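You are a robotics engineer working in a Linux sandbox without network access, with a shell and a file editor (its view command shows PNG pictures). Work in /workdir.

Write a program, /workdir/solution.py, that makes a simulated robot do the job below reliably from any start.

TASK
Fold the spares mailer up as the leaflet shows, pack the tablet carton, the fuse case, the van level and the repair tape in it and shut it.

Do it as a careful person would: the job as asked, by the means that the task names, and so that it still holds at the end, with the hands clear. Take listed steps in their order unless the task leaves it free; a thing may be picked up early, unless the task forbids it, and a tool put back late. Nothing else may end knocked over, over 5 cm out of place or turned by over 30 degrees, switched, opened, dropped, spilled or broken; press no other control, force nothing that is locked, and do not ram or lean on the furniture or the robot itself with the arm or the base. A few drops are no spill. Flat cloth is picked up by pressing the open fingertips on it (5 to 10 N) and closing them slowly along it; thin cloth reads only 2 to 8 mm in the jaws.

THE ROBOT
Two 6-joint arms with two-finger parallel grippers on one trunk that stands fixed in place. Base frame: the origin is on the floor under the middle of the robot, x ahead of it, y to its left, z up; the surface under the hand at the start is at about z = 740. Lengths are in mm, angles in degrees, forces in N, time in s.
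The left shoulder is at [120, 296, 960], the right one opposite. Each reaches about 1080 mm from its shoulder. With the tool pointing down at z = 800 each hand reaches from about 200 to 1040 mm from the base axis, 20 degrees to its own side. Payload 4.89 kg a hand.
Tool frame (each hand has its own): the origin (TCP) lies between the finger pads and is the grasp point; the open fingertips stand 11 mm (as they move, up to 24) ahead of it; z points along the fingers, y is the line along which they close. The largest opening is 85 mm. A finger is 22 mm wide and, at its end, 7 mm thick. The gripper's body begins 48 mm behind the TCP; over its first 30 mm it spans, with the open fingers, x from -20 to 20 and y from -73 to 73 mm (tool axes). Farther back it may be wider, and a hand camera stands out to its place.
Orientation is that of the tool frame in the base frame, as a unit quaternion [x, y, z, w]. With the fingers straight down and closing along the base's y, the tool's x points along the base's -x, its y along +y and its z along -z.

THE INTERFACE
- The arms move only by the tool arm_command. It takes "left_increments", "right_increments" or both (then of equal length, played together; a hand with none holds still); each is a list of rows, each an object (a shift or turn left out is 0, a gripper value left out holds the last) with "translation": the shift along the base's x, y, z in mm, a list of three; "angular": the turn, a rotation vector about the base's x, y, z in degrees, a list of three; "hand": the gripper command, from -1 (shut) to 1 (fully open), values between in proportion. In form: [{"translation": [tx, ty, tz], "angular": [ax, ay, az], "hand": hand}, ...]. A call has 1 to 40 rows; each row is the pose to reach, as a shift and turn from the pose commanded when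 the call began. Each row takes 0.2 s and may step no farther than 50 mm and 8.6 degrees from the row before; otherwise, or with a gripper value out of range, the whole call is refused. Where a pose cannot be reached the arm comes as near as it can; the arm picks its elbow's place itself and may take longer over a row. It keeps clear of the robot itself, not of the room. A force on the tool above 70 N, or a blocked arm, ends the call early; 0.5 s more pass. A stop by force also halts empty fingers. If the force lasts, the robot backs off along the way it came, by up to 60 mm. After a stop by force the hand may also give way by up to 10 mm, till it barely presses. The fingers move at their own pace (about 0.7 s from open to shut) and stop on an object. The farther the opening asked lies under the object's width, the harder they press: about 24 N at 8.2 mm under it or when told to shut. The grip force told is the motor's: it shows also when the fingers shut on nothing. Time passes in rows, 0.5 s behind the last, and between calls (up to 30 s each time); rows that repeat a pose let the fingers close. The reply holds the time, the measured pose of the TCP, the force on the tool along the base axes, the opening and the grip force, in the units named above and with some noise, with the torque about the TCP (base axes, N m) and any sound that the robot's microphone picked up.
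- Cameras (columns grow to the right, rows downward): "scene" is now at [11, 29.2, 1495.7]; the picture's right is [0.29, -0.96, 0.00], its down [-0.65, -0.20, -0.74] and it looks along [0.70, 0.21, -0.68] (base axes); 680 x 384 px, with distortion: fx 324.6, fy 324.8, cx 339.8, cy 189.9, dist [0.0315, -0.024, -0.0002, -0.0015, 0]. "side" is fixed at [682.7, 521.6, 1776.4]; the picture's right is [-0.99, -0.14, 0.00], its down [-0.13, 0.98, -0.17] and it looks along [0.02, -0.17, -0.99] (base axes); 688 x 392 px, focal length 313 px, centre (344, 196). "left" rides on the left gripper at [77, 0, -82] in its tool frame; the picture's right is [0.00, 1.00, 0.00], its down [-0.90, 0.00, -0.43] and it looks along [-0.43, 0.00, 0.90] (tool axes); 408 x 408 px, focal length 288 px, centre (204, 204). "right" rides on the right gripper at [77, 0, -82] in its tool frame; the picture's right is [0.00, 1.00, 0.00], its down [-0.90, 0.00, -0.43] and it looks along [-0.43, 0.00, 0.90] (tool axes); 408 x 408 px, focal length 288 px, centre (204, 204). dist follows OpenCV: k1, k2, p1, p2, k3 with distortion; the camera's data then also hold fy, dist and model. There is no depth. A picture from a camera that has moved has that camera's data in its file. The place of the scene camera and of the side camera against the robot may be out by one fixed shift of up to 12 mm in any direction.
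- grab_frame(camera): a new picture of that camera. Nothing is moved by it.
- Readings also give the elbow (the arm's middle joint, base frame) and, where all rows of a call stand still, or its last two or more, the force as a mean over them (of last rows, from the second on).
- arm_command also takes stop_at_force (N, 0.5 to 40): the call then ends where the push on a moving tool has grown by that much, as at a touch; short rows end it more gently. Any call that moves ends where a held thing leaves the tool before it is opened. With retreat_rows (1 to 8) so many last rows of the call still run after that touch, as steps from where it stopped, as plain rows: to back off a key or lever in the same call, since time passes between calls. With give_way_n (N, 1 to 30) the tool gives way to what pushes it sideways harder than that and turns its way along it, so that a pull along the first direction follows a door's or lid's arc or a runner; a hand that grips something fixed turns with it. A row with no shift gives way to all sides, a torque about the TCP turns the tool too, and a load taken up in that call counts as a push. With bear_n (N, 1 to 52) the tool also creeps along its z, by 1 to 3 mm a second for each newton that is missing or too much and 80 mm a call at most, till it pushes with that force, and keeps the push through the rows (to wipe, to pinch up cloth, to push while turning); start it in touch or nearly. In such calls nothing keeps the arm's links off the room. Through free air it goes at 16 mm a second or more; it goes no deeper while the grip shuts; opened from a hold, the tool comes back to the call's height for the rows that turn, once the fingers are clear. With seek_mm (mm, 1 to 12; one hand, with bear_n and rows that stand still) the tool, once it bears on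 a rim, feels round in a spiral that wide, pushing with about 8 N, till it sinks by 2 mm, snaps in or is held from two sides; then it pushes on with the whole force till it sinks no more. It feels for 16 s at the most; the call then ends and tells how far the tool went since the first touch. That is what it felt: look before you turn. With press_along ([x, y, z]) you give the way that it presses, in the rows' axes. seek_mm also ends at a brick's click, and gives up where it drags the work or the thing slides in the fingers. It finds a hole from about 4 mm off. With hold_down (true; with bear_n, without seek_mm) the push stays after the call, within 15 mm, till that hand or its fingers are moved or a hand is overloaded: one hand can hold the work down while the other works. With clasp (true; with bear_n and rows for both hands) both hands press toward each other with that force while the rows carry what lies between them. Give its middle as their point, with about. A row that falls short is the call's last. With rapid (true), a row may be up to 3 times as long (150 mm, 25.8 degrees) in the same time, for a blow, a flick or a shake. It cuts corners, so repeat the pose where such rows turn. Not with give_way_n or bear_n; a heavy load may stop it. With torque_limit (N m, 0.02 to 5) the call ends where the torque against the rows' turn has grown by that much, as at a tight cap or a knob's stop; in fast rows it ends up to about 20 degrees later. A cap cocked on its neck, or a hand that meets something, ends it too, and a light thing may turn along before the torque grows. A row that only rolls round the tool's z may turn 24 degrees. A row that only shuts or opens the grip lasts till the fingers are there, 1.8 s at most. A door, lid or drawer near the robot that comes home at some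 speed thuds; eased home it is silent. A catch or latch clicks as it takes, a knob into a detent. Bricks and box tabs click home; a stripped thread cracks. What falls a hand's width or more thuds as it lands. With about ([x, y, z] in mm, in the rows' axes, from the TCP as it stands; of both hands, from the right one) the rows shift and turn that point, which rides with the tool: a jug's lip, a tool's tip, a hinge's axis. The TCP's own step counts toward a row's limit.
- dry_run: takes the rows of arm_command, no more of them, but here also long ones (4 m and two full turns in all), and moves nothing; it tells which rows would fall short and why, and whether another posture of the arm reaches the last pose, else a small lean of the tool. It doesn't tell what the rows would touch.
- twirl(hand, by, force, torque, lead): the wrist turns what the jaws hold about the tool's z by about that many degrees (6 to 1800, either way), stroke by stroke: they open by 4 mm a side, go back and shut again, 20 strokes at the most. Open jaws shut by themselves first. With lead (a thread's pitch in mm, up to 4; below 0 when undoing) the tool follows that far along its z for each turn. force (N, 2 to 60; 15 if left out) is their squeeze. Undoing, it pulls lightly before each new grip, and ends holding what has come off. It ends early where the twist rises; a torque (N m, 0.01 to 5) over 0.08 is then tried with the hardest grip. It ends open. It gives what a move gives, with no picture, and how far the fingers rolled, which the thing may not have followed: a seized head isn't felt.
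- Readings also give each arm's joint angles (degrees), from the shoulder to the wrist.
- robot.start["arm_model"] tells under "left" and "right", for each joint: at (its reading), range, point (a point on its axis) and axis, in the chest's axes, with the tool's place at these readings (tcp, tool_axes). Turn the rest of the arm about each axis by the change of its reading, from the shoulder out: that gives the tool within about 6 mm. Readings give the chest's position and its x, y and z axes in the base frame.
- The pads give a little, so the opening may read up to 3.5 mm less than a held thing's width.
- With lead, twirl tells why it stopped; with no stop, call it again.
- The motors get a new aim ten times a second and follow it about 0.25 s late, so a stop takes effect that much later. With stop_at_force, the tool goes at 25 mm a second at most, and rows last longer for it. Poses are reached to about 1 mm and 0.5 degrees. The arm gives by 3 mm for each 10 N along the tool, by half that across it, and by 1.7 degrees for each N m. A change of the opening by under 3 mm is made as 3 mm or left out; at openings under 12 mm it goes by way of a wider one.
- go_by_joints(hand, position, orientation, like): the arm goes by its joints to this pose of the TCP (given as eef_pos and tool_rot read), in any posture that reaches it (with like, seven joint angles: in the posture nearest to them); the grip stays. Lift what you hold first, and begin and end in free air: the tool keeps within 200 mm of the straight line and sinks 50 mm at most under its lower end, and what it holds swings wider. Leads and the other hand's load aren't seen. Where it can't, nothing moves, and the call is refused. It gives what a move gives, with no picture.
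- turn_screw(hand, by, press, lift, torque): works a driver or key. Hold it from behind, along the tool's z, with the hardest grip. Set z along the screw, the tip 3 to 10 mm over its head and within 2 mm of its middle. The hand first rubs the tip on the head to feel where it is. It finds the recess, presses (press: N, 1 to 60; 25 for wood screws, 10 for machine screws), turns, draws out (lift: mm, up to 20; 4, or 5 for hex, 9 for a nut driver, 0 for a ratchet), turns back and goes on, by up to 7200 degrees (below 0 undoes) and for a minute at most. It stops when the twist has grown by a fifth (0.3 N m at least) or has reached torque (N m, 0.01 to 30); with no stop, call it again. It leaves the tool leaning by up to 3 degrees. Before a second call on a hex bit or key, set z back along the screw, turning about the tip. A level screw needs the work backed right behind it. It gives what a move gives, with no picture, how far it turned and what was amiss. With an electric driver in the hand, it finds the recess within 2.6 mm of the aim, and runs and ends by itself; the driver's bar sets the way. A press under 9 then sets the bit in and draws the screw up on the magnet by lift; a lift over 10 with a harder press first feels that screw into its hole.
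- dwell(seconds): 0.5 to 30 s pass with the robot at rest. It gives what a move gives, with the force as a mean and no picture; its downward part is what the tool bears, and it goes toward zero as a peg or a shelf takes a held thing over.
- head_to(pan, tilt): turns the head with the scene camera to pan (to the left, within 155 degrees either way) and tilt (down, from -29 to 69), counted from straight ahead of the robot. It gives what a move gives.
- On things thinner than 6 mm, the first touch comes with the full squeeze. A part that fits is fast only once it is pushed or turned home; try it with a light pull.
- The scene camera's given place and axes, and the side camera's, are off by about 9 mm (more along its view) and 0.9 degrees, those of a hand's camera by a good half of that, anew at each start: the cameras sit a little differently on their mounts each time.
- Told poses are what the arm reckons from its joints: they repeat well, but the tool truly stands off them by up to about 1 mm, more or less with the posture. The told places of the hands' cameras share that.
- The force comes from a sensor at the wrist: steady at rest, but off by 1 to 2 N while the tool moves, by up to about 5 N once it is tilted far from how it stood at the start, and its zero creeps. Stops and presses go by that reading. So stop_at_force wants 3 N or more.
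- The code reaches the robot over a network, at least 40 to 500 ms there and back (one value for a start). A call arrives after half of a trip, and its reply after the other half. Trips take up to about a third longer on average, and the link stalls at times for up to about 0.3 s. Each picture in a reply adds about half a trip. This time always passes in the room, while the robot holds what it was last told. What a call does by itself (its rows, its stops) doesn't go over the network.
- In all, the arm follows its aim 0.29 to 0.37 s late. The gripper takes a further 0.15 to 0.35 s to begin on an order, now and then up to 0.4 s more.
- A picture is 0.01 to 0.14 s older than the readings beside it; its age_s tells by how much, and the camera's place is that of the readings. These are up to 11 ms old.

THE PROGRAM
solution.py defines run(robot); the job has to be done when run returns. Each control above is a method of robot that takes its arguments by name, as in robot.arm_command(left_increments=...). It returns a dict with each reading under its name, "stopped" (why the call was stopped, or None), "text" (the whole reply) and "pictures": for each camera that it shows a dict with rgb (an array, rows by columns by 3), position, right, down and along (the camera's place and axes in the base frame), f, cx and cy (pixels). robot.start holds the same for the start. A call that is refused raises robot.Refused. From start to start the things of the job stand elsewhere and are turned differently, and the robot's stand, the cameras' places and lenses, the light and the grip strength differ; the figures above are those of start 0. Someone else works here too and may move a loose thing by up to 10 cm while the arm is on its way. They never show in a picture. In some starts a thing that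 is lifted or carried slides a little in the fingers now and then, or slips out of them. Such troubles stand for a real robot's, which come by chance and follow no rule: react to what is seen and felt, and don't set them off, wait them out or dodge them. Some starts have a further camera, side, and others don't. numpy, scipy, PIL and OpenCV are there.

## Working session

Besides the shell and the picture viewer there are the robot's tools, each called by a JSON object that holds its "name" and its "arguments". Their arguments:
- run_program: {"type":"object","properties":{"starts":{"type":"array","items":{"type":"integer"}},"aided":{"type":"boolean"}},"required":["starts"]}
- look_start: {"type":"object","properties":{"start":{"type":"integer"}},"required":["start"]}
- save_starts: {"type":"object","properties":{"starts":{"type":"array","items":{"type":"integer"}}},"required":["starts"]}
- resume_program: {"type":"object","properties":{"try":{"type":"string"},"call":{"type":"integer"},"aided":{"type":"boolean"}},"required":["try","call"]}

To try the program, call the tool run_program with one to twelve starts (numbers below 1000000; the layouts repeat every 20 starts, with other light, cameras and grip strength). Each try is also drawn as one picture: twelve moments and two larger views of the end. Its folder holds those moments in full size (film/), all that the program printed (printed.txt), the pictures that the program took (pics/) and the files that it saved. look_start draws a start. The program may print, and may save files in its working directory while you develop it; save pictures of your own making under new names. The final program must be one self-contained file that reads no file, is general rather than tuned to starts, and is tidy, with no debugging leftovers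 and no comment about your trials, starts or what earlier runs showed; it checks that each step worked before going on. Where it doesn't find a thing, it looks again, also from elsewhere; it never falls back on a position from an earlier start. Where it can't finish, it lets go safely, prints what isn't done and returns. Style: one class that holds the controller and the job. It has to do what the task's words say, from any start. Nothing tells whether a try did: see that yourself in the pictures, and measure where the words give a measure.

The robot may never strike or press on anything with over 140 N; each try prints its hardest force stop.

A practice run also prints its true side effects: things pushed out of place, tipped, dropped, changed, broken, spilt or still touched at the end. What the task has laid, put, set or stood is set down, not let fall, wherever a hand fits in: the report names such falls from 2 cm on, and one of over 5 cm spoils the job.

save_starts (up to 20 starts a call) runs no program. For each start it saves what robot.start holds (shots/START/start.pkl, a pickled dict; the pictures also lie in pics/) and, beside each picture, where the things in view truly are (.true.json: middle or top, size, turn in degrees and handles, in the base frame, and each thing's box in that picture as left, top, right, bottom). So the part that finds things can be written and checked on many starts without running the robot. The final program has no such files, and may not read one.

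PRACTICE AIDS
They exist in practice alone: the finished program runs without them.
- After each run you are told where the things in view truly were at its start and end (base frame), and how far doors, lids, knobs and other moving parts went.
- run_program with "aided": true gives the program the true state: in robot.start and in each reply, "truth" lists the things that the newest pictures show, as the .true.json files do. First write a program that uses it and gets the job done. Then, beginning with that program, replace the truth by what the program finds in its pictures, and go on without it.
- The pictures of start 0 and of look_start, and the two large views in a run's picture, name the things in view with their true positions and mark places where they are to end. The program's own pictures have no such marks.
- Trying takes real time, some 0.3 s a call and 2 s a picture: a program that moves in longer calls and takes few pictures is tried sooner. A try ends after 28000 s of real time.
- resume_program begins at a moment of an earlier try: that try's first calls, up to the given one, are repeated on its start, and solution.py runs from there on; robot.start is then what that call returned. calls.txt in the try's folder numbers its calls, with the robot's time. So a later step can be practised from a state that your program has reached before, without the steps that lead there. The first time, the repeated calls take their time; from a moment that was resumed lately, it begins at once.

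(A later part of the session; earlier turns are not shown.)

{"name": "run_program", "arguments": {"starts": [60,62,63,69], "aided": true}}

```text
start 60: the program ran to its end; ended at 909 s after 384 calls; force stops 0; side effects: none; picture: runs/025_start60/film.png
truly, at the start (base frame, mm): spares mailer middle [752.0, 404.0, 741.0], turned -103.0 degrees; tablet carton middle [1110.0, 373.0, 749.0], turned -134.0 degrees; spares mailer inside top [755.0, 403.0, 743.0], turned -103.0 degrees; fuse case middle [925.0, 605.0, 749.0], turned 14.0 degrees; van level middle [775.0, 108.0, 748.0], turned 84.0 degrees; repair tape middle [590.0, 99.0, 749.0], turned 19.0 degrees; spares mailer left front ear middle [697.0, 540.0, 741.0], turned to -0.0 degrees (shut 90.0, open 0.0); spares mailer front wall middle [669.0, 423.0, 741.0], turned to 0.0 degrees (shut 90.0, open 0.0); spares mailer right inner wall middle [707.0, 217.0, 741.0], turned to 0.0 degrees (shut 90.0, open 0.0); spares mailer left outer wall middle [781.0, 528.0, 741.0], turned to -0.0 degrees (shut 90.0, open 0.0); spares mailer left wall top middle [788.0, 559.0, 741.0], turned to 0.0 degrees (shut 90.0, open 0.0); spares mailer right wall top middle [715.0, 248.0, 741.0], turned to 0.0 degrees (shut 90.0, open 0.0); spares mailer left inner wall middle [796.0, 590.0, 741.0], turned to 0.0 degrees (shut 90.0, open 0.0); spares mailer right front ear middle [642.0, 307.0, 741.0], turned to -0.0 degrees (shut 90.0, open 0.0); spares mailer right outer wall middle [722.0, 280.0, 741.0], turned to -0.0 degrees (shut 90.0, open 0.0); spares mailer left back ear middle [861.0, 501.0, 741.0], turned to 0.0 degrees (shut 90.0, open 0.0)
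truly, at the end (base frame, mm): spares mailer middle [382.0, 64.0, 741.0], turned -91.0 degrees; tablet carton middle [396.0, 99.0, 752.0], turned -180.0 degrees; spares mailer inside top [386.0, 64.0, 743.0], turned -91.0 degrees; fuse case middle [401.0, 33.0, 752.0], turned 0.0 degrees; van level middle [403.0, 98.0, 770.0], turned -1.0 degrees; repair tape middle [403.0, 32.0, 770.0], turned -32.0 degrees; spares mailer right lid wing middle [379.0, -22.0, 815.0], turned to 93.2 degrees (shut 90.0, open 0.0); spares mailer right wall top middle [381.0, -31.0, 800.0], turned to 81.0 degrees (shut 90.0, open 0.0); spares mailer right outer wall middle [381.0, -34.0, 771.0], turned to 89.6 degrees (shut 90.0, open 0.0); spares mailer right back ear middle [412.0, -31.0, 769.0], turned to 89.5 degrees (shut 90.0, open 0.0); spares mailer right inner wall middle [381.0, -27.0, 772.0], turned to 98.2 degrees (shut 90.0, open 0.0); spares mailer right front ear middle [350.0, -31.0, 769.0], turned to 89.5 degrees (shut 90.0, open 0.0); spares mailer tuck flap middle [324.0, 65.0, 869.0], turned to 26.1 degrees (shut 90.0, open 0.0)
truly, parts that move: spares mailer left front ear turns from 90 (shut) to 0 (open) degrees: -0 at the start, -13 to 163.9 on the way, 89.5 at the end; spares mailer front wall turns from 90 (shut) to 0 (open) degrees: 0 at the start, 0 to 142.6 on the way, 90.4 at the end; spares mailer right inner wall turns from 90 (shut) to 0 (open) degrees: 0 at the start, 0 to 109.2 on the way, 98.2 at the end; spares mailer left outer wall turns from 90 (shut) to 0 (open) degrees: -0 at the start, -0 to 90.2 on the way, 89.6 at the end; spares mailer left wall top turns from 90 (shut) to 0 (open) degrees: 0 at the start, 0 to 98.9 on the way, 81.9 at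 the end; spares mailer right wall top turns from 90 (shut) to 0 (open) degrees: 0 at the start, 0 to 95.3 on the way, 81 at the end; spares mailer left inner wall turns from 90 (shut) to 0 (open) degrees: 0 at the start, 0 to 109.6 on the way, 97.4 at the end; spares mailer right front ear turns from 90 (shut) to 0 (open) degrees: -0 at the start, -13 to 172 on the way, 89.5 at the end

start 62: the program ran to its end; ended at 863 s after 442 calls; force stops 0; side effects: none; picture: runs/025_start62/film.png
truly, at the start (base frame, mm): spares mailer middle [722.0, 390.0, 741.0], turned -141.0 degrees; tablet carton middle [1099.0, 363.0, 749.0], turned -91.0 degrees; spares mailer inside top [724.0, 387.0, 743.0], turned -141.0 degrees; fuse case middle [1061.0, 462.0, 749.0], turned 27.0 degrees; van level middle [583.0, 65.0, 748.0], turned 17.0 degrees; repair tape middle [775.0, 46.0, 749.0], turned -178.0 degrees; spares mailer right front ear middle [576.0, 379.0, 741.0], turned to -0.0 degrees (shut 90.0, open 0.0); spares mailer front wall middle [668.0, 456.0, 741.0], turned to 0.0 degrees (shut 90.0, open 0.0); spares mailer right lid wing middle [746.0, 189.0, 741.0], turned to 0.0 degrees (shut 90.0, open 0.0); spares mailer right inner wall middle [574.0, 268.0, 741.0], turned to 0.0 degrees (shut 90.0, open 0.0); spares mailer right back ear middle [683.0, 249.0, 741.0], turned to 0.0 degrees (shut 90.0, open 0.0); spares mailer right outer wall middle [623.0, 309.0, 741.0], turned to -0.0 degrees (shut 90.0, open 0.0); spares mailer right wall top middle [598.0, 288.0, 741.0], turned to 0.0 degrees (shut 90.0, open 0.0); spares mailer left front ear middle [761.0, 531.0, 741.0], turned to -0.0 degrees (shut 90.0, open 0.0)
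truly, at the end (base frame, mm): spares mailer middle [390.0, 45.0, 741.0], turned -90.0 degrees; tablet carton middle [405.0, 78.0, 752.0], turned -179.0 degrees; spares mailer inside top [394.0, 45.0, 743.0], turned -90.0 degrees; fuse case middle [411.0, 12.0, 752.0], turned 1.0 degrees; van level middle [412.0, 78.0, 770.0], turned 0.0 degrees; repair tape middle [413.0, 12.0, 770.0], turned 150.0 degrees; spares mailer right lid wing middle [387.0, -43.0, 814.0], turned to 89.2 degrees (shut 90.0, open 0.0); spares mailer right wall top middle [390.0, -50.0, 800.0], turned to 81.9 degrees (shut 90.0, open 0.0); spares mailer right outer wall middle [390.0, -54.0, 771.0], turned to 89.6 degrees (shut 90.0, open 0.0); spares mailer right back ear middle [421.0, -50.0, 769.0], turned to 89.5 degrees (shut 90.0, open 0.0); spares mailer right inner wall middle [390.0, -47.0, 772.0], turned to 97.3 degrees (shut 90.0, open 0.0); spares mailer right front ear middle [359.0, -51.0, 769.0], turned to 89.5 degrees (shut 90.0, open 0.0); spares mailer tuck flap middle [330.0, 44.0, 866.0], turned to 25.0 degrees (shut 90.0, open 0.0); spares mailer lid middle [400.0, 45.0, 831.0], turned to 54.1 degrees (shut 90.0, open 0.0)
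truly, parts that move: spares mailer right front ear turns from 90 (shut) to 0 (open) degrees: -0 at the start, -12.4 to 167.8 on the way, 89.5 at the end; spares mailer front wall turns from 90 (shut) to 0 (open) degrees: 0 at the start, 0 to 142.3 on the way, 90.8 at the end; spares mailer right lid wing turns from 90 (shut) to 0 (open) degrees: 0 at the start, 0 to 155.8 on the way, 89.2 at the end; spares mailer right inner wall turns from 90 (shut) to 0 (open) degrees: 0 at the start, 0 to 110.1 on the way, 97.3 at the end; spares mailer right back ear turns from 90 (shut) to 0 (open) degrees: 0 at the start, 0 to 159.3 on the way, 89.5 at the end; spares mailer right outer wall turns from 90 (shut) to 0 (open) degrees: -0 at the start, -0 to 90.3 on the way, 89.6 at the end; spares mailer right wall top turns from 90 (shut) to 0 (open) degrees: 0 at the start, 0 to 97.5 on the way, 81.9 at the end; spares mailer left front ear turns from 90 (shut) to 0 (open) degrees: -0 at the start, -12.4 to 165 on the way, 89.5 at the end

start 63: the program ran to its end; ended at 277 s after 151 calls; force stops 0; side effects: none; picture: runs/025_start63/film.png
truly, at the start (base frame, mm): spares mailer middle [722.0, 257.0, 741.0], turned -96.0 degrees; tablet carton middle [1092.0, 431.0, 749.0], turned -130.0 degrees; spares mailer inside top [726.0, 257.0, 743.0], turned -96.0 degrees; fuse case middle [918.0, 428.0, 749.0], turned -116.0 degrees; van level middle [601.0, 60.0, 748.0], turned -62.0 degrees; repair tape middle [793.0, 46.0, 749.0], turned 62.0 degrees; spares mailer right inner wall middle [701.0, 67.0, 741.0], turned to 0.0 degrees (shut 90.0, open 0.0); spares mailer right wall top middle [705.0, 98.0, 741.0], turned to 0.0 degrees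 (shut 90.0, open 0.0); spares mailer right front ear middle [625.0, 147.0, 741.0], turned to -0.0 degrees (shut 90.0, open 0.0); spares mailer right outer wall middle [708.0, 131.0, 741.0], turned to -0.0 degrees (shut 90.0, open 0.0); spares mailer right back ear middle [793.0, 129.0, 741.0], turned to 0.0 degrees (shut 90.0, open 0.0); spares mailer left front ear middle [651.0, 385.0, 741.0], turned to -0.0 degrees (shut 90.0, open 0.0); spares mailer front wall middle [637.0, 266.0, 741.0], turned to 0.0 degrees (shut 90.0, open 0.0); spares mailer right lid wing middle [880.0, 132.0, 741.0], turned to 0.0 degrees (shut 90.0, open 0.0); spares mailer left outer wall middle [735.0, 384.0, 741.0], turned to -0.0 degrees (shut 90.0, open 0.0); spares mailer left wall top middle [739.0, 416.0, 741.0], turned to 0.0 degrees (shut 90.0, open 0.0)
truly, at the end (base frame, mm): spares mailer middle [617.0, 382.0, 742.0], turned -116.0 degrees; tablet carton middle [1092.0, 431.0, 749.0], turned -130.0 degrees; spares mailer inside top [620.0, 380.0, 743.0], turned -116.0 degrees; fuse case middle [679.0, -171.0, 749.0], turned 137.0 degrees; van level middle [791.0, -109.0, 748.0], turned -156.0 degrees; repair tape middle [780.0, -219.0, 749.0], turned -48.0 degrees; spares mailer front wall middle [540.0, 418.0, 742.0], turned to 0.1 degrees (shut 90.0, open 0.0); spares mailer left front ear middle [593.0, 526.0, 742.0], turned to 0.0 degrees (shut 90.0, open 0.0); spares mailer right front ear middle [489.0, 310.0, 742.0], turned to 0.0 degrees (shut 90.0, open 0.0); spares mailer left outer wall middle [672.0, 497.0, 742.0], turned to 0.0 degrees (shut 90.0, open 0.0); spares mailer left wall top middle [686.0, 526.0, 742.0], turned to 0.0 degrees (shut 90.0, open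 0.0); spares mailer left inner wall middle [700.0, 554.0, 742.0], turned to -0.0 degrees (shut 90.0, open 0.0); spares mailer right outer wall middle [562.0, 267.0, 742.0], turned to -0.0 degrees (shut 90.0, open 0.0); spares mailer back wall middle [694.0, 345.0, 741.0], turned to 0.0 degrees (shut 90.0, open 0.0); spares mailer right wall top middle [548.0, 237.0, 742.0], turned to 0.0 degrees (shut 90.0, open 0.0); spares mailer left back ear middle [744.0, 453.0, 742.0], turned to 0.7 degrees (shut 90.0, open 0.0)
truly, parts that move: spares mailer right inner wall turns from 90 (shut) to 0 (open) degrees: 0 at the start, 0 to 0 on the way, 0 at the end; spares mailer right wall top turns from 90 (shut) to 0 (open) degrees: 0 at the start, 0 to 0 on the way, 0 at the end; spares mailer right front ear turns from 90 (shut) to 0 (open) degrees: -0 at the start, -0 to -0 on the way, 0 at the end; spares mailer right outer wall turns from 90 (shut) to 0 (open) degrees: -0 at the start, -0 to -0 on the way, -0 at the end; spares mailer right back ear turns from 90 (shut) to 0 (open) degrees: 0 at the start, 0 to 0 on the way, 0 at the end; spares mailer left front ear turns from 90 (shut) to 0 (open) degrees: -0 at the start, -0 to -0 on the way, 0 at the end; spares mailer front wall turns from 90 (shut) to 0 (open) degrees: 0 at the start, 0 to 0.1 on the way, 0.1 at the end; spares mailer right lid wing turns from 90 (shut) to 0 (open) degrees: 0 at the start, 0 to 0 on the way, 0 at the end

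start 69: the program ran to its end; ended at 873 s after 404 calls; force stops 0; side effects: none; picture: runs/025_start69/film.png
truly, at the start (base frame, mm): spares mailer middle [775.0, 133.0, 741.0], turned 156.0 degrees; tablet carton middle [1004.0, 180.0, 749.0], turned -24.0 degrees; spares mailer inside top [773.0, 129.0, 743.0], turned 156.0 degrees; fuse case middle [1061.0, -79.0, 749.0], turned -175.0 degrees; van level middle [503.0, 43.0, 748.0], turned 131.0 degrees; repair tape middle [486.0, -49.0, 749.0], turned 37.0 degrees; spares mailer tuck flap middle [673.0, -95.0, 741.0], turned to -0.0 degrees (shut 90.0, open 0.0); spares mailer lid middle [706.0, -22.0, 741.0], turned to -0.0 degrees (shut 90.0, open 0.0); spares mailer left lid wing middle [804.0, -67.0, 741.0], turned to 0.0 degrees (shut 90.0, open 0.0); leaflet middle [881.0, -301.0, 873.0], turned -178.0 degrees; spares mailer right lid wing middle [606.0, 21.0, 741.0], turned to 0.0 degrees (shut 90.0, open 0.0); spares mailer back wall middle [740.0, 55.0, 741.0], turned to -0.0 degrees (shut 90.0, open 0.0); spares mailer left back ear middle [850.0, 7.0, 741.0], turned to 0.0 degrees (shut 90.0, open 0.0); spares mailer right inner wall middle [599.0, 211.0, 741.0], turned to 0.0 degrees (shut 90.0, open 0.0); spares mailer right back ear middle [631.0, 105.0, 741.0], turned to 0.0 degrees (shut 90.0, open 0.0); spares mailer right front ear middle [699.0, 259.0, 741.0], turned to -0.0 degrees (shut 90.0, open 0.0)
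truly, at the end (base frame, mm): spares mailer middle [403.0, 88.0, 741.0], turned -91.0 degrees; tablet carton middle [419.0, 121.0, 752.0], turned 179.0 degrees; spares mailer inside top [407.0, 88.0, 743.0], turned -91.0 degrees; fuse case middle [420.0, 57.0, 752.0], turned 179.0 degrees; van level middle [423.0, 121.0, 770.0], turned 0.0 degrees; repair tape middle [423.0, 56.0, 770.0], turned -16.0 degrees; spares mailer right lid wing middle [400.0, 2.0, 815.0], turned to 93.3 degrees (shut 90.0, open 0.0); spares mailer right wall top middle [402.0, -7.0, 800.0], turned to 81.5 degrees (shut 90.0, open 0.0); spares mailer right outer wall middle [402.0, -11.0, 771.0], turned to 89.6 degrees (shut 90.0, open 0.0); spares mailer right back ear middle [433.0, -7.0, 769.0], turned to 89.5 degrees (shut 90.0, open 0.0); spares mailer right inner wall middle [402.0, -3.0, 772.0], turned to 97.7 degrees (shut 90.0, open 0.0); spares mailer right front ear middle [370.0, -7.0, 769.0], turned to 89.5 degrees (shut 90.0, open 0.0)
truly, parts that move: spares mailer tuck flap turns from 90 (shut) to 0 (open) degrees: -0 at the start, -0 to 54.3 on the way, 26.4 at the end; spares mailer lid turns from 90 (shut) to 0 (open) degrees: -0 at the start, -0.7 to 87.2 on the way, 52.8 at the end; spares mailer left lid wing turns from 90 (shut) to 0 (open) degrees: 0 at the start, 0 to 154.7 on the way, 88.8 at the end; spares mailer right lid wing turns from 90 (shut) to 0 (open) degrees: 0 at the start, 0 to 159.1 on the way, 93.3 at the end; spares mailer back wall turns from 90 (shut) to 0 (open) degrees: -0 at the start, -0.1 to 91.3 on the way, 91.1 at the end; spares mailer left back ear turns from 90 (shut) to 0 (open) degrees: 0 at the start, -0.1 to 160.1 on the way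, 89.5 at the end; spares mailer right inner wall turns from 90 (shut) to 0 (open) degrees: 0 at the start, 0 to 110.3 on the way, 97.7 at the end; spares mailer right back ear turns from 90 (shut) to 0 (open) degrees: 0 at the start, 0 to 158.9 on the way, 89.5 at the end
```

```bash
cd /workdir/runs; sed 's/array//g' 025_start60/log.txt | cut -c1-230
```

```text
35 t63 sight rt True [-0.4  1. ] 71
38 t68 sight vl True [-1.2  1.2] 0
41 t74 sight fc True [-0.6  0.1] -1
44 t79 sight tc True [ 0.8 -0.5] 0
50 t94 track l True 0.32/0.32 moved 5 off [0.1 0.1] 0.3 tilt 0 
table [211.   62.1 740. ] 44.5 826.0 edge shift 6 now 110 work [500.  60. 740.] mounts {'right': ([ 3.9,  1.9,  0.2,  0.7, -0.7, -0.4]), 'left': ([-2.5, -1.8,  3. ,  0.2,  0. , -0.1])}
53 t97 track l True 0.33/0.33 moved 1 off [0.6 0.4] 0.3 tilt 0 
56 t103 sight vl True [-1.3  1.2] 0
61 t116 sight vl True [-0.1 -0.8] -1
64 t123 pick['van level', 'right']   | L [-0. -1. -0.] 85.2 R [ 0. -0. -0.] 44.0
68 t133 set_down['van level', 'right', 20]   | L [-0.  0.  0.] 85.2 R [ 0. -1. -0.] 63.9
72 t142 sight rt True [-0.2  1.5] -19
77 t155 sight rt True [0.3 1.8] -19
80 t162 pick['repair tape', 'right']   | L [ 0. -0.  0.] 85.2 R [ 0. -0. -1.] 49.9
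84 t172 set_down['repair tape', 'right', 20]   | L [ 0. -1.  0.] 85.2 R [ 0. -0. -1.] 70.4
85 t175 slide[74]   | L [0. 0. 0.] 85.2 R [ 0. -0. -1.] 70.4
88 t180 track l True 0.33/0.33 moved 0 off [0.5 0.3] 0.2 tilt 0 
93 t196 slide[74]   | L [ 0.  0. -1.] 0.0 R [ 0.  0. -1.] 70.4
96 t200 track l True 0.32/0.33 moved 9 off [-0.  -0.3] 0.4 tilt 0 
99 t210 pinch['left', 'front wall']   | L [1. 0. 3.] 4.0 R [ 0. -0. -1.] 70.4
104 t241 wait[16] off [ 1. -9.] 0.0 tilt 0 lfe=-13 rfe=-13  | L [ 5. -1. 19.] 3.1 R [-0. -0. -1.] 70.4
106 t246 fetch_blank[] off [ 1. -9.] 0.0 tilt 0 front=98  | L [-9.  3. 33.] 4.7 R [ 0. -1. -0.] 70.4
109 t252 track r True 0.19/0.19 moved 8 off [ 0.6 -0.4] -0.0 tilt 0 front=97
112 t265 wait[4] off [-0.4  5.6] 1.0 tilt 0 rfe=172  | L [-9.  1. 32.] 3.1 R [ 4. -1. -0.] 0.0
116 t274 track r True 0.21/0.21 moved 7 off [ 0.1 -1.2] 0.5 tilt 0 rfe=102
      crease right front ear 102.0 true 101.5
123 t292 sight tc True [ 0.7 -0.3] 0
127 t299 sight tc True [-0.1 -0.4] 0
130 t305 pick['tablet carton', 'left']   | L [ 0.  1. -2.] 49.9 R [ 0. -0. -1.] 85.2
134 t316 set_down['tablet carton', 'left', 20]   | L [ 1.  1. -1.] 70.4 R [ 0. -0. -0.] 85.2
138 t325 track r True 0.33/0.33 moved 0 off [ 1.4 -0.4] -0.4 tilt 0 
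140 t334 pinch['right', 'front wall']   | L [-0.  0.  0.] 70.4 R [ 1.  1. -0.] 2.8
143 t339 track l True 0.23/0.23 moved 3 off [-0.2  1.9] 0.5 tilt 0 
146 t352 wait[4] off [-0.2  1.9] 0.5 tilt 0 lfe=164  | L [ 1. -0.  0.] 0.0 R [-0.  1. -1.] 2.8
150 t359 track l True 0.23/0.23 moved 1 off [0.4 1.5] 0.5 tilt 0 lfe=96
      crease left front ear 96.0 true 96.1
153 t371 pinch['left', 'back wall']   | L [-1. -1. -0.] 2.8 R [ 0.  1. -1.] 2.8
161 t389 track r True 0.26/0.26 moved 2 off [ 0.9 -1.4] 0.5 tilt 1 
164 t402 wait[4] off [-0.1 -1.4] 0.5 tilt 1 rbe=161  | L [0. 0. 1.] 3.1 R [-2. -0. -1.] 0.0
168 t410 track r True 0.26/0.26 moved 0 off [ 0.  -1.5] 0.6 tilt 1 
      crease right back ear 96.0 true None
   TEXT 174 heard: click, click latch_side_wall/roll_side_wall
175 t430 latch_side_wall[1] off [ 0.  -2.5] -0.4 tilt 0   | L [-1.  0. -1.] 3.1 R [ 2. -2.  7.] 9.3
181 t441 track l True 0.22/0.22 moved 3 off [1.1 0.3] -0.6 tilt 0 
184 t454 wait[4] off [1.1 1.3] -0.6 tilt 0 lbe=156  | L [-0.  0. -0.] 0.0 R [ 0. -0.  6.] 9.3
188 t462 track l True 0.21/0.21 moved 0 off [1.  0.1] -0.4 tilt 0 
      crease left back ear 94.0 true None
   TEXT 194 heard: click, click latch_side_wall/roll_side_wall
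195 t482 latch_side_wall[-1] off [-1.   0.1] -0.4 tilt 0   | L [-0.  0. 14.] 9.6 R [-1.  1. 10.] 9.6
205 t502 track l True 0.29/0.29 moved 1 off [1.3 0.7] -0.3 tilt 0 
208 t509 sight tc True [0.4 0.2] 0
212 t514 sight tc True [-0.   0.1] 0
215 t522 pick['tablet carton', 'left']   | L [ 0. -1. -1.] 45.3 R [ 0. -2. -1.] 85.2
219 t528 hold tc seen [0. 0.] true [ 1.   0.1 -0.5]  | L [ 0. -0. -1.] 45.3 R [ 0. -1. -1.] 85.2 28.8
223 t540 set_down['tablet carton', 'left', 7]   | L [ 0.  0. -0.] 52.4 R [ 0. -1. -1.] 85.2
226 t544 in tc True [-34.7   6.9  12. ] off [-1.7 -0.3] -0.3 tilt 0 
229 t549 track l True 0.29/0.29 moved 3 off [0.8 0. ] 0.2 tilt 0 
232 t557 sight fc True [-0.8 -0.1] -1
236 t562 sight fc True [-1.1  0.1] 0
239 t570 pick['fuse case', 'left']   | L [-0. -1. -0.] 44.0 R [ 0. -1. -1.] 85.2
243 t578 hold fc seen [0. 0.] true [ 2.3 -0.4 -0.5]  | L [ 1.  0. -1.] 44.0 R [-0. -2. -1.] 85.2 36.8
247 t590 set_down['fuse case', 'left', 7]   | L [-0.  1. -0.] 50.8 R [-0. -1. -1.] 85.2
250 t595 in fc True [31.8  9.1 12. ] off [0.8 0. ] 0.2 tilt 0 
254 t604 track r True 0.33/0.33 moved 1 off [ 1.1 -1. ] 0.3 tilt 0 
257 t610 sight vl True [-0.6  1.8] 0
261 t616 sight vl True [-2.1  1.2] 0
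264 t623 pick['van level', 'right']   | L [ 0. -0.  0.] 84.9 R [-1. -2. -2.] 44.0
268 t630 hold vl seen [-1.6  1.9] true [1.8 0.  0.1]  | L [ 0. -0. -0.] 84.9 R [-0. -2. -2.] 44.0 36.5
272 t642 set_down['van level', 'right', 7]   | L [-0.  0. -0.] 84.9 R [ 0. -2. -2.] 50.8
275 t646 in vl True [-30.    9.8  30. ] off [ 1.1 -1. ] 0.3 tilt 0 
278 t650 track r True 0.32/0.33 moved 0 off [ 0.7 -1.2] 0.3 tilt 0 
281 t657 sight rt True [-0.   2.2] -15
   MOVED 282 repair tape [47.  3.  1.]
   MOVED 283 repair tape [42.  3. -1.]
285 t662 sight rt True [-1.4  0.9] -85
289 t670 sight rt True [-0.2  1.3] 19
292 t677 pick['repair tape', 'right']   | L [0. 0. 0.] 84.9 R [-1. -1. -2.] 49.9
296 t683 hold rt seen [-3.1  0.8] true [ 0.8 -0.6 -0.5]  | L [-0. -0. -0.] 84.9 R [-0. -2. -2.] 49.9 9.2
300 t695 set_down['repair tape', 'right', 7]   | L [-0. -0.  0.] 84.9 R [-1. -2. -2.] 57.7
303 t699 in rt True [32.7 10.  30. ] off [ 0.7 -1.2] 0.3 tilt 0 
306 t705 track l True 0.28/0.28 moved 1 off [ 1.  -0.1] 0.2 tilt 0 
308 t714 pinch['left', 'lid']   | L [-1.  0. -1.] 2.8 R [-0. -1. -0.] 85.2
311 t718 track r True 0.31/0.31 moved 2 off [ 0.9 -0.9] 0.5 tilt 0 
315 t733 wait[4] off [ 0.9 -0.9] -0.5 tilt 0 tuck=55  | L [ 1. -2.  0.] 3.1 R [-1.  0.  7.] 48.7
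323 t751 track r True 0.30/0.30 moved 0 off [ 0.8 -0.6] 0.4 tilt 0 tuck=30
325 t760 pinch['right', 'front wall']   | L [ 0. -0.  0.] 85.2 R [-1. -1. -0.] 2.8
329 t764 track l True 0.17/0.17 moved 1 off [1.1 0.4] 0.3 tilt 0 
333 t780 wait[4] off [2.1 1.4] -0.7 tilt 0 lw=157  | L [-0.  1. -0.] 13.3 R [-1. -2.  9.] 3.1
338 t790 track l True 0.21/0.20 moved 2 off [0.4 2.6] -0.8 tilt 0 
      crease left wing 84.0 true None
344 t803 track l True 0.28/0.28 moved 2 off [0.5 0.3] -0.2 tilt 0 tuck=30
346 t812 pinch['left', 'front wall']   | L [ 0. -0.  0.] 2.8 R [-0.  0. -0.] 85.2
350 t815 track r True 0.18/0.18 moved 1 off [ 0.7 -2. ] 0.4 tilt 0 
354 t832 wait[4] off [ 0.7 -1. ] 1.4 tilt 0 rw=159  | L [-0.  2. 11.] 3.1 R [-1.  0. -0.] 13.3
359 t842 track r True 0.21/0.21 moved 0 off [ 1.  -1.2] 0.3 tilt 0 
      crease right wing 88.0 true None
366 t860 track r True 0.32/0.32 moved 1 off [0.9 0. ] 0.8 tilt 0 rw=93 tuck=30
373 t887 wait[3] off [   2.4 -113.9] 0.8 tilt 0 rw=93  | L [-0.  0. -0.] 85.2 R [-5. -3. 16.] 68.5
376 t896 wait[3] off [   2.4 -113.9] -0.2 tilt 0 rw=93 lid=53 tuck=26  | L [ 0. -0. -0.] 85.2 R [-0.  0. -1.] 85.2
379 t899 track r False 0.08/0.08 moved 0 off [   2.4 -113.9] -0.2 tilt 0 rw=93 lid=53 tuck=26
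382 t904 track r True 0.15/0.20 moved 114 off [ 2.2 -0.3] 0.1 tilt 0 lid=53 rw=93 tuck=26
      crease lid 94.0 true 53.0
The mailer is folded, packed and shut.
384 t909 end off [ 2.2 -0.3] 0.1 tilt 0 rw=93 tuck=26  | L [ 0. -1.  0.] 85.2 R [-0. -0. -0.] 85.2
```

```bash
cd /workdir/runs; sed 's/array//g' 025_start63/log.txt | cut -c1-200 | tail -32
```

```text
67 t104 set_down['fuse case', 'left', 20]   | L [-1.  1.  0.] 64.0 R [ 0. -0. -1.] 85.2
71 t114 sight vl True [1.  1.4] -1
76 t126 sight vl True [ 1.7 -1.6] 0
79 t132 pick['van level', 'right']   | L [-0.  1.  0.] 84.8 R [-0.  0. -1.] 43.9
83 t141 set_down['van level', 'right', 20]   | L [-1.  0.  0.] 84.8 R [-0.  0. -1.] 64.0
87 t150 sight rt True [0.9 1.5] -62
   MOVED 89 repair tape [ -6. -18.   1.]
   MOVED 90 repair tape [-19. -68.  -1.]
92 t162 sight rt False [25.9 87.5] -55
96 t169 pick['repair tape', 'right']   | L [-2.  0. -0.] 84.8 R [-0.  0. -0.] 46.8
Trying again: the repair tape was not gripped.
102 t182 sight rt True [0.7 1.8] 35
107 t193 sight rt True [0.4 0.5] -55
110 t199 pick['repair tape', 'right']   | L [-1.  0. -0.] 84.8 R [ 0.  0. -1.] 49.6
114 t208 set_down['repair tape', 'right', 20]   | L [-1.  1.  0.] 84.8 R [-0.  0. -1.] 70.3
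115 t211 twist[-19]   | L [-1.  0. -0.] 84.8 R [-0. -0.  0.] 70.3
118 t216 track l True 0.34/0.34 moved 0 off [ 1.5 -1.1] 0.1 tilt 0 
   STOP 123 stopped in row 2 (left hand): the held thing left the tool; the commanded pose is now the measured one rub/twist
124 t228 twist[-19]   | L [-0.  1.  0.] 52.0 R [ 0. -1. -1.] 70.3
127 t233 track l True 0.33/0.33 moved 1 off [ 1.3 -1.1] -0.3 tilt 0 
132 t247 slide[80]   | L [-2.  0.  0.] 0.0 R [0. 0. 0.] 70.3
135 t251 track l True 0.31/0.31 moved 3 off [ 1.5 -1.7] -0.0 tilt 0 
140 t262 slide[40]   | L [-2.  0.  0.] 0.0 R [ 0.  0. -0.] 70.3
143 t266 track l True 0.31/0.31 moved 4 off [ 0.7 -1.2] -0.1 tilt 0 
   TEXT 145 left hand out of reach, approached as far as the arm can: row 5 (row 5: the arm would meet the robot's body; short by 11.0 mm and 0.0 degrees) fetch_blank/fold_front
146 t272 fetch_blank[] off [ 0.7 -1.2] -0.1 tilt 0   | L [-1.  1.  0.] 85.2 R [ 0. -0. -0.] 70.3
Trying again: the left hand fell short of its aim.
   TEXT 148 left hand out of reach, approached as far as the arm can: row 3 (row 3: the arm would meet the robot's body; short by 11.0 mm and 0.0 degrees) back_off/free_hands
Stopped: the left hand fell short of its aim.  Not done: folding the mailer, packing it, shutting it.
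   TEXT 150 left hand out of reach, approached as far as the arm can: row 1 (row 1: the arm would meet the robot's body; short by 23.0 mm and 0.0 degrees) back_off/free_hands
The hands could not be drawn back all the way: the left hand fell short of its aim.
151 t276 end off [ 0.7 -1.2] -0.1 tilt 0   | L [-1. -0.  0.] 85.2 R [-0.  0. -1.] 70.3
```

```bash
cd /workdir; ls; ls src dev runs; wc -l src/*.py; cat src/a_head.py
```

```text
dev
pics
runs
shots
solution.py
src
start0
sum.py
dev:
aid.py
base.py
common.py
crop.py
data.py
e1.py
e2.py
e3.py
e4.py
e5.py
fold.py
g1.py
g2.py
g3.py
geo.py
head.py
helpers.py
init.py
k1.py
k2.py
k3.py
k4.py
lay.py
mall.sh
mk.sh
mock.py
mock2.py
mont.py
motion.py
ortho.py
ov.py
pack.py
r1.py
r2.py
r3.py
r4.py
r_survey.py
see0.py
see1.py
see2.py
shut.py
t1.py
tables.pkl
top.py
v1.py
v2.py
v3.py
v4.py
v5.py
v6.py

runs:
002_start4
003_start4
004_start4
005_start4
006_start4
007_start4
008_start4
009_start4
010_start4
011_start4
011_start6
011_start9
012_start14
013_start17
014_start0
014_start17
014_start4
015_start4
016_start17
016_start4
017_start0
017_start4
018_start0
018_start4
019_start4
020_start4
021_start20
021_start21
021_start23
021_start24
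021_start26
021_start29
021_start32
021_start34
021_start38
021_start39
022_start14
022_start9
023_start14
024_start40
024_start41
024_start42
024_start43
024_start44
024_start45
024_start46
024_start47
024_start48
024_start49
025_start60
025_start62
025_start63
025_start69

src:
a_head.py
b_motion.py
c_see.py
d_items.py
dev.py
e_fold.py
f_shut.py
mk.sh
  334 src/a_head.py
  142 src/b_motion.py
  327 src/c_see.py
  230 src/d_items.py
   81 src/dev.py
  275 src/e_fold.py
  132 src/f_shut.py
 1521 total
"""Folds a card mailer, packs four spares in it and shuts it, with two arms.

Lengths are in mm and angles in degrees.  The mailer's own frame lies on the table under the
middle of its base: x to the right, y toward the lid, z up.  `side` is +1 for its right and -1
for its left; at the place of work each hand serves its own side.

Every step checks itself and raises RuntimeError after a mishap; it is then begun anew.
"""
import re
from collections import namedtuple
from itertools import combinations, product

import cv2
import numpy as np
from scipy import ndimage, optimize
from scipy.spatial import cKDTree
from scipy.spatial.transform import Rotation

TABLE = 740.0
CARD = 3.0
UP = np.array([0.0, 0.0, 1.0])
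HAND = {1: "right", -1: "left"}
SIDE = {"right": 1, "left": -1}
ARM_AXIS = {"left": np.array([60.0, 420.0]), "right": np.array([60.0, -420.0])}
SHOULDER, ARM_LINK, ARM_RADIUS = 960.0, 408.5, 45.0
PARKING = {"left": np.array([430.0, 620.0, 1030.0]), "right": np.array([420.0, -330.0, 1060.0])}
CAMERA = np.array([77.0, 0.0, -82.0])
OPEN, SHUT = 85.0, 0.0
FAST, BRISK, SLOW = 46.0, 24.0, 10.0

# In the mailer's frame: where its front wall is taken, and the plane of its upright lid.
FRONT_GRIP = np.array([-35.0, -56.5, 2.5])
LID_PLANE = 57.5
# The mailer's heading at the place of work: its front wall faces the robot.
WORK_YAW = -90.0

# Things to pack: length, width and height.
ITEMS = {
    "tablet carton": (78.0, 46.0, 19.0),
    "fuse case": (62.0, 44.0, 18.0),
    "van level": (56.0, 44.0, 16.0),
    "repair tape": (54.0, 54.0, 19.0),
}

# Where each is set down in the mailer: two layers of two, clear of the lid's flaps.
STOWAGE = {
    "tablet carton": (-32.0, 6.0, CARD),
    "fuse case": (32.0, 7.0, CARD),
    "van level": (-32.0, 7.0, CARD + 19),
    "repair tape": (32.0, 7.0, CARD + 18),
}

# A pose of the TCP, with the opening of the jaws and the length of a row on the way there.
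Pose = namedtuple("Pose", "p R gap pace", defaults=(None, FAST))
# A way to take a thing: how awkward it is, the hand's pose and the width between the pads.
Grasp = namedtuple("Grasp", "cost pose span")


def vec(*values):
    return np.array(values, float)


def unit(v):
    return np.asarray(v, float) / np.linalg.norm(v)


def sind(angle):
    return np.sin(np.radians(angle))


def cosd(angle):
    return np.cos(np.radians(angle))


def wrap(angle, period=360.0):
    return (angle + period / 2) % period - period / 2


def bearing(v):
    return np.degrees(np.arctan2(v[1], v[0]))


def heading(angle):
    return vec(cosd(angle), sind(angle), 0)


def turn(axis, angle):
    return Rotation.from_rotvec(unit(axis) * np.radians(angle)).as_matrix()


def axes(z, x):
    """The tool orientation with this z axis and an x axis as near as can be to `x`."""
    z = unit(z)
    x = unit(np.asarray(x, float) - z * np.dot(x, z))
    return np.column_stack([x, np.cross(z, x), z])


def finger_length(gap):
    """How far the fingertips stand ahead of the TCP at this opening."""
    return 24.3 - 13.3 * (gap / OPEN) ** 2.1


def shifted(pose, by, **changes):
    return pose._replace(p=pose.p + by, **changes)


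def drawn_back(pose, by, **changes):
    return shifted(pose, -pose.R[:, 2] * by, **changes)


def swung(pose, pivot, axis, angle, **changes):
    rotation = turn(axis, angle)
    return pose._replace(p=pivot + rotation @ (pose.p - pivot), R=rotation @ pose.R, **changes)


def homeward(hand, point):
    """The direction from a point to the axis that this arm turns about."""
    return bearing(ARM_AXIS[hand] - point[:2])


def wrist_joints(hand, pose):
    """Where the three joints of the wrist are from the shoulder, the hand's own first."""
    wrist = pose.p - 242 * pose.R[:, 2] - vec(*ARM_AXIS[hand], SHOULDER)
    offset = np.degrees(np.arcsin(min(1, 127 / np.hypot(*wrist[:2]))))
    out = heading(bearing(wrist) - SIDE[hand] * offset)
    middle = wrist - 100 * unit(np.cross(pose.R[:, 2], np.cross(UP, out)))
    return wrist, middle, out * (middle @ out) + UP * middle[2]


def spare_reach(hand, pose):
    """How far the arm is from being stretched straight, or folded right up, in this pose."""
    stretch = np.linalg.norm(wrist_joints(hand, pose)[2])
    return min(2 * ARM_LINK - stretch, stretch - 135)


def skeleton(hand, pose):
    """Points along the hand, its camera, the wrist and the forearm."""
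    *joints, last = wrist_joints(hand, pose)
    elbow = last / 2 + axes(last, UP)[:, 0] * np.sqrt(max(0, ARM_LINK ** 2 - last @ last / 4))
    chain = [pose.p + pose.R @ point for point in ((0, 0, -40), (55, 0, -90), (0, 0, -120))]
    chain += [vec(*ARM_AXIS[hand], SHOULDER) + joint for joint in (*joints, last, elbow)]
    return np.vstack([np.linspace(a, b, 8) for a, b in zip(chain, chain[1:])])


def overlook(point, height, azimuth):
    """A pose with the tool straight down and the hand's camera, from this direction, on a point of the table."""
    out = heading(azimuth)
    return Pose(point + UP * height + out * (0.477 * (height + 82) - 77), axes(-UP, out), OPEN)


def fingertip_on(hand, point, lean):
    """A pose with the shut fingertips on a point, and the hand leaning back toward its arm."""
    home = heading(homeward(hand, point))
    rotation = axes(-home * sind(lean) - UP * cosd(lean), home)
    return Pose(point - rotation @ (11, 0, finger_length(SHUT)), rotation, SHUT)


def die_cut():
    """The blank's panels: parent, a point on the hinge, the outward direction and the outline."""
    def both(half):
        return half + [(-x, y) for x, y in reversed(half)]

    panels = {
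        "base": (None, (0, 0), (0, 0), both([(98.2, -56.5), (98.2, 56.5)])),
        "front": ("base", (0, -56.5), (0, -1), both([(95, -56.5), (95, -114.5)])),
        "back": ("base", (0, 56.5), (0, 1), both([(95, 56.5), (95, 114.8)])),
        "lid": ("back", (0, 114.8), (0, 1), both([(87, 114.8), (87, 224.2)])),
        "tuck": ("lid", (0, 224.2), (0, 1), both([(84, 224.2), (84, 255), (78, 270), (64, 276)])),
    }
    ear = [(95, 59.5), (145, 59.5), (145, 100), (122, 113), (95, 113)]
    wing = [(87, 118), (103, 123), (118, 138), (135, 166), (135, 206), (87, 218)]
    for side, hand in HAND.items():
        for name, parent, outline in (
            ("front ear", "front", [(x, -y) for x, y in ear]),
            ("back ear", "back", ear),
            ("outer wall", "base", [(98.2, -58), (156.3, -58), (156.3, 58), (98.2, 58)]),
            ("wall top", hand + " outer wall", [(156.3, -55), (163.1, -55), (163.1, 55), (156.3, 55)]),
            ("inner wall", hand + " wall top", [(163.1, -54), (220, -52), (220, 52), (163.1, 54)]),
            ("wing", "lid", wing),
        ):
            panels[f"{hand} {name}"] = (parent, (side * outline[0][0], 0), (side, 0),
                                        [(side * x, y) for x, y in outline])
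    return panels


PANELS = die_cut()


def folded(angles):
    """Where each panel is when the creases stand at these angles: a rotation and a shift."""
    frames = {"base": (np.eye(3), np.zeros(3))}
    for name, (parent, hinge, out, _) in list(PANELS.items())[1:]:
        bend, pivot = turn(np.cross((*out, 0), UP), angles[name]), vec(*hinge, CARD / 2)
        rotation, shift = frames[parent]
        frames[name] = (rotation @ bend, rotation @ (pivot - bend @ pivot) + shift)
    return frames


def edge_points(name):
    """Points along a panel's edges on both faces, with their directions.  The base has four slots, too."""
    corners = np.array(PANELS[name][3], float)
    lines = [(a, b, z, 7) for a, b in zip(corners, np.roll(corners, -1, 0)) for z in (0, CARD)]
    if name == "base":
        lines += [(vec(sx * x, sy * 19), vec(sx * x, sy * 41), CARD, 2) for sx, sy, x in product(HAND, HAND, (90, 94))]
    samples = [((*(a + (b - a) * t), z), (*unit(b - a), 0)) for a, b, z, step in lines
               for count in [max(1, round(np.linalg.norm(b - a) / step))] for t in (np.arange(count) + 0.5) / count]
    return np.array(samples).transpose(1, 0, 2)


EDGES = {name: edge_points(name) for name in PANELS}
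BLANK = np.vstack([points[points[:, 2] == 0][::3] for points, _ in EDGES.values()])


def swept(places):
    """Points on the flat blank's edges at each of these places and headings."""
    return np.vstack([origin + BLANK @ turn(UP, yaw).T for origin, yaw in places])


def visible_edges(angles, eye):
    """The card's edges that can be seen from `eye`: points, directions and panels, in the mailer's frame."""
    frames = folded(angles)
    points = np.vstack([EDGES[name][0] @ R.T + p for name, (R, p) in frames.items()])
    directions = np.vstack([EDGES[name][1] @ R.T for name, (R, _) in frames.items()])
    owners = np.concatenate([[name] * len(EDGES[name][0]) for name in frames])
    shown = np.ones(len(points), bool)
    for name, (R, p) in frames.items():
        start, end = (points - p) @ R - UP * CARD / 2, (eye - p) @ R - UP * CARD / 2
        crossing = start + (end - start) * (start[:, 2] / (start[:, 2] - end[2] + 1e-9))[:, None]
        corners = np.array(PANELS[name][3])
        sides = np.roll(corners, -1, 0) - corners
        offsets = crossing[:, None, :2] - corners
        turns = sides[:, 0] * offsets[..., 1] - sides[:, 1] * offsets[..., 0]
        shown &= ~((start[:, 2] * end[2] < 0) & ((turns > 0).all(1) | (turns < 0).all(1)))
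    return points[shown], directions[shown], owners[shown]


def project(shot, points):
    """Where points show in a picture: columns, rows and whether they lie inside it."""
    view = (points - shot["position"]) @ np.array([shot["right"], shot["down"], shot["along"]]).T
    x, y = (np.clip(view[..., i] / np.maximum(view[..., 2], 1), -1.5, 1.5) for i in (0, 1))
    k1, k2, p1, p2, k3 = shot.get("dist", (0,) * 5)
    r2 = x * x + y * y
    gain = 1 + r2 * (k1 + r2 * (k2 + r2 * k3))
    x, y = x * gain + 2 * p1 * x * y + p2 * (r2 + 2 * x * x), y * gain + p1 * (r2 + 2 * y * y) + 2 * p2 * x * y
    u, v = shot["f"] * x + shot["cx"] - 0.5, shot.get("fy", shot["f"]) * y + shot["cy"] - 0.5
    rows, columns = shot["rgb"].shape[:2]
    return u.astype("f4"), v.astype("f4"), (u > 1) & (v > 1) & (u < columns - 2) & (v < rows - 2) & (r2 < 2)


def table_points(shot, pixels):
    """The points of the table top that show at these pixels of a hand's camera."""
    slopes = (pixels + 0.5 - (shot["cx"], shot["cy"])) / shot["f"]
    rays = slopes @ np.array([shot["right"], shot["down"]]) + shot["along"]
    return shot["position"] + rays * ((TABLE - shot["position"][2]) / rays[:, 2:])


def plan_view(shot, centre, radius, cell, height=0.0):
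    """A picture laid out on a level grid: its points, their colours and which are in view."""
    steps = np.arange(-radius, radius, cell)
    x, y = np.meshgrid(centre[0] + steps, centre[1] + steps, indexing="ij")
    points = np.dstack([x, y, np.full(x.shape, TABLE + height)])
    u, v, seen = project(shot, points)
    return points, cv2.remap(shot["rgb"], u, v, cv2.INTER_LINEAR).astype("f4"), seen


def remounted(shot, error):
    """A picture's data, put right for a shift and a turn of the camera on its mount."""
    frame = np.column_stack([shot["right"], shot["down"], shot["along"]])
    right, down, along = (frame @ Rotation.from_rotvec(error[3:], degrees=True).as_matrix()).T
    return {**shot, "position": shot["position"] + frame @ error[:3], "right": right, "down": down, "along": along}


def brownish(colours, seen):
    """Which pixels in view show wood or card, thin dark lines included."""
    if not seen.any():
        return seen
    soft = cv2.GaussianBlur(colours, (0, 0), 1) + 8
    warmth = np.log(soft[..., 0] / soft[..., 2])
    return seen & ~ndimage.binary_opening(warmth < 0.4 * np.percentile(warmth[seen], 75), iterations=3)


def edge_field(colours, seen):
    """For each pixel the strength and the doubled direction of the edge through it, on wood and card only."""
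    logs = np.log(cv2.GaussianBlur(colours, (0, 0), 0.7) + 12)
    tint = cv2.GaussianBlur(logs[..., 1] - logs[..., 2], (0, 0), 1)
    field = sum((cv2.Sobel(layer, -1, 1, 0) + 1j * cv2.Sobel(layer, -1, 0, 1)) ** 2
                for layer in (logs.mean(2), 1.5 * tint))
    usable = ndimage.binary_erosion(brownish(colours, seen), iterations=3)
    field = usable * field / (abs(field) + (4 * np.median(abs(field[usable])) if usable.any() else 0) + 1e-9)
    field = np.dstack([field.real, field.imag]).astype("f4")
    return (field - cv2.GaussianBlur(field, (0, 0), 12)) * usable[..., None]


def edge_match(shot, field, edges, origin, yaw):
    """How well each edge point agrees with the picture, with the mailer at this place."""
    u, v, _ = project(shot, origin + np.array([edges[0], edges[0] + edges[1]]) @ turn(UP, yaw).T)
    run = u[1] - u[0] + 1j * (v[1] - v[0])
    found = cv2.remap(field, u[:1], v[:1], cv2.INTER_LINEAR)[0]
    return -((found[:, 0] + 1j * found[:, 1]) * np.conj(run / (abs(run) + 1e-9)) ** 2).real


def item_colours(name, colours, seen):
    """Which pixels may belong to a thing, and which have its telling colour, judged against the wood."""
    wood = brownish(colours, seen)
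    if not wood.any():
        return wood, wood
    logs = np.log(cv2.GaussianBlur(colours, (0, 0), 0.8) + 8)
    logs -= np.median(logs[wood], axis=0)
    red, yellow, light = logs[..., 0] - logs[..., 1], logs[..., 1] - logs[..., 2], logs[..., 1]
    white = (np.hypot(red, yellow) > 0.2) & (red < 0) & (abs(yellow + 0.2) < 0.22) & (light > -0.6)
    body, key = {
        "tablet carton": (white, red < -0.38),
        "fuse case": (yellow < -0.42, yellow < -0.55),
        "van level": (yellow > 0.3, yellow > 0.5),
        "repair tape": (red > 0.25, red > 0.45),
    }[name]
    return body & seen, body & key & seen


class MailerJob:
    def __init__(self, robot):
        self.robot = robot
        self.readings = robot.start
        self.aim = {hand: Pose(*self.measured(hand), min(OPEN, self.opening(hand))) for hand in SIDE}
        self.mount_errors = {hand: np.zeros(6) for hand in SIDE}
        self.clicks = 0
        # The table: its near corner, the ways along and in from its front edge, its depth and what stands on it.
        self.corner = self.edge = self.inward = self.depth = self.fixtures = self.workplace = None
        # The mailer: its place, its creases and the last picture it was found in.
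        self.origin = self.yaw = self.view = None
        self.angles = dict.fromkeys(PANELS, 0.0)
        # The place and heading of each thing that is still to be packed.
        self.items = {}
```

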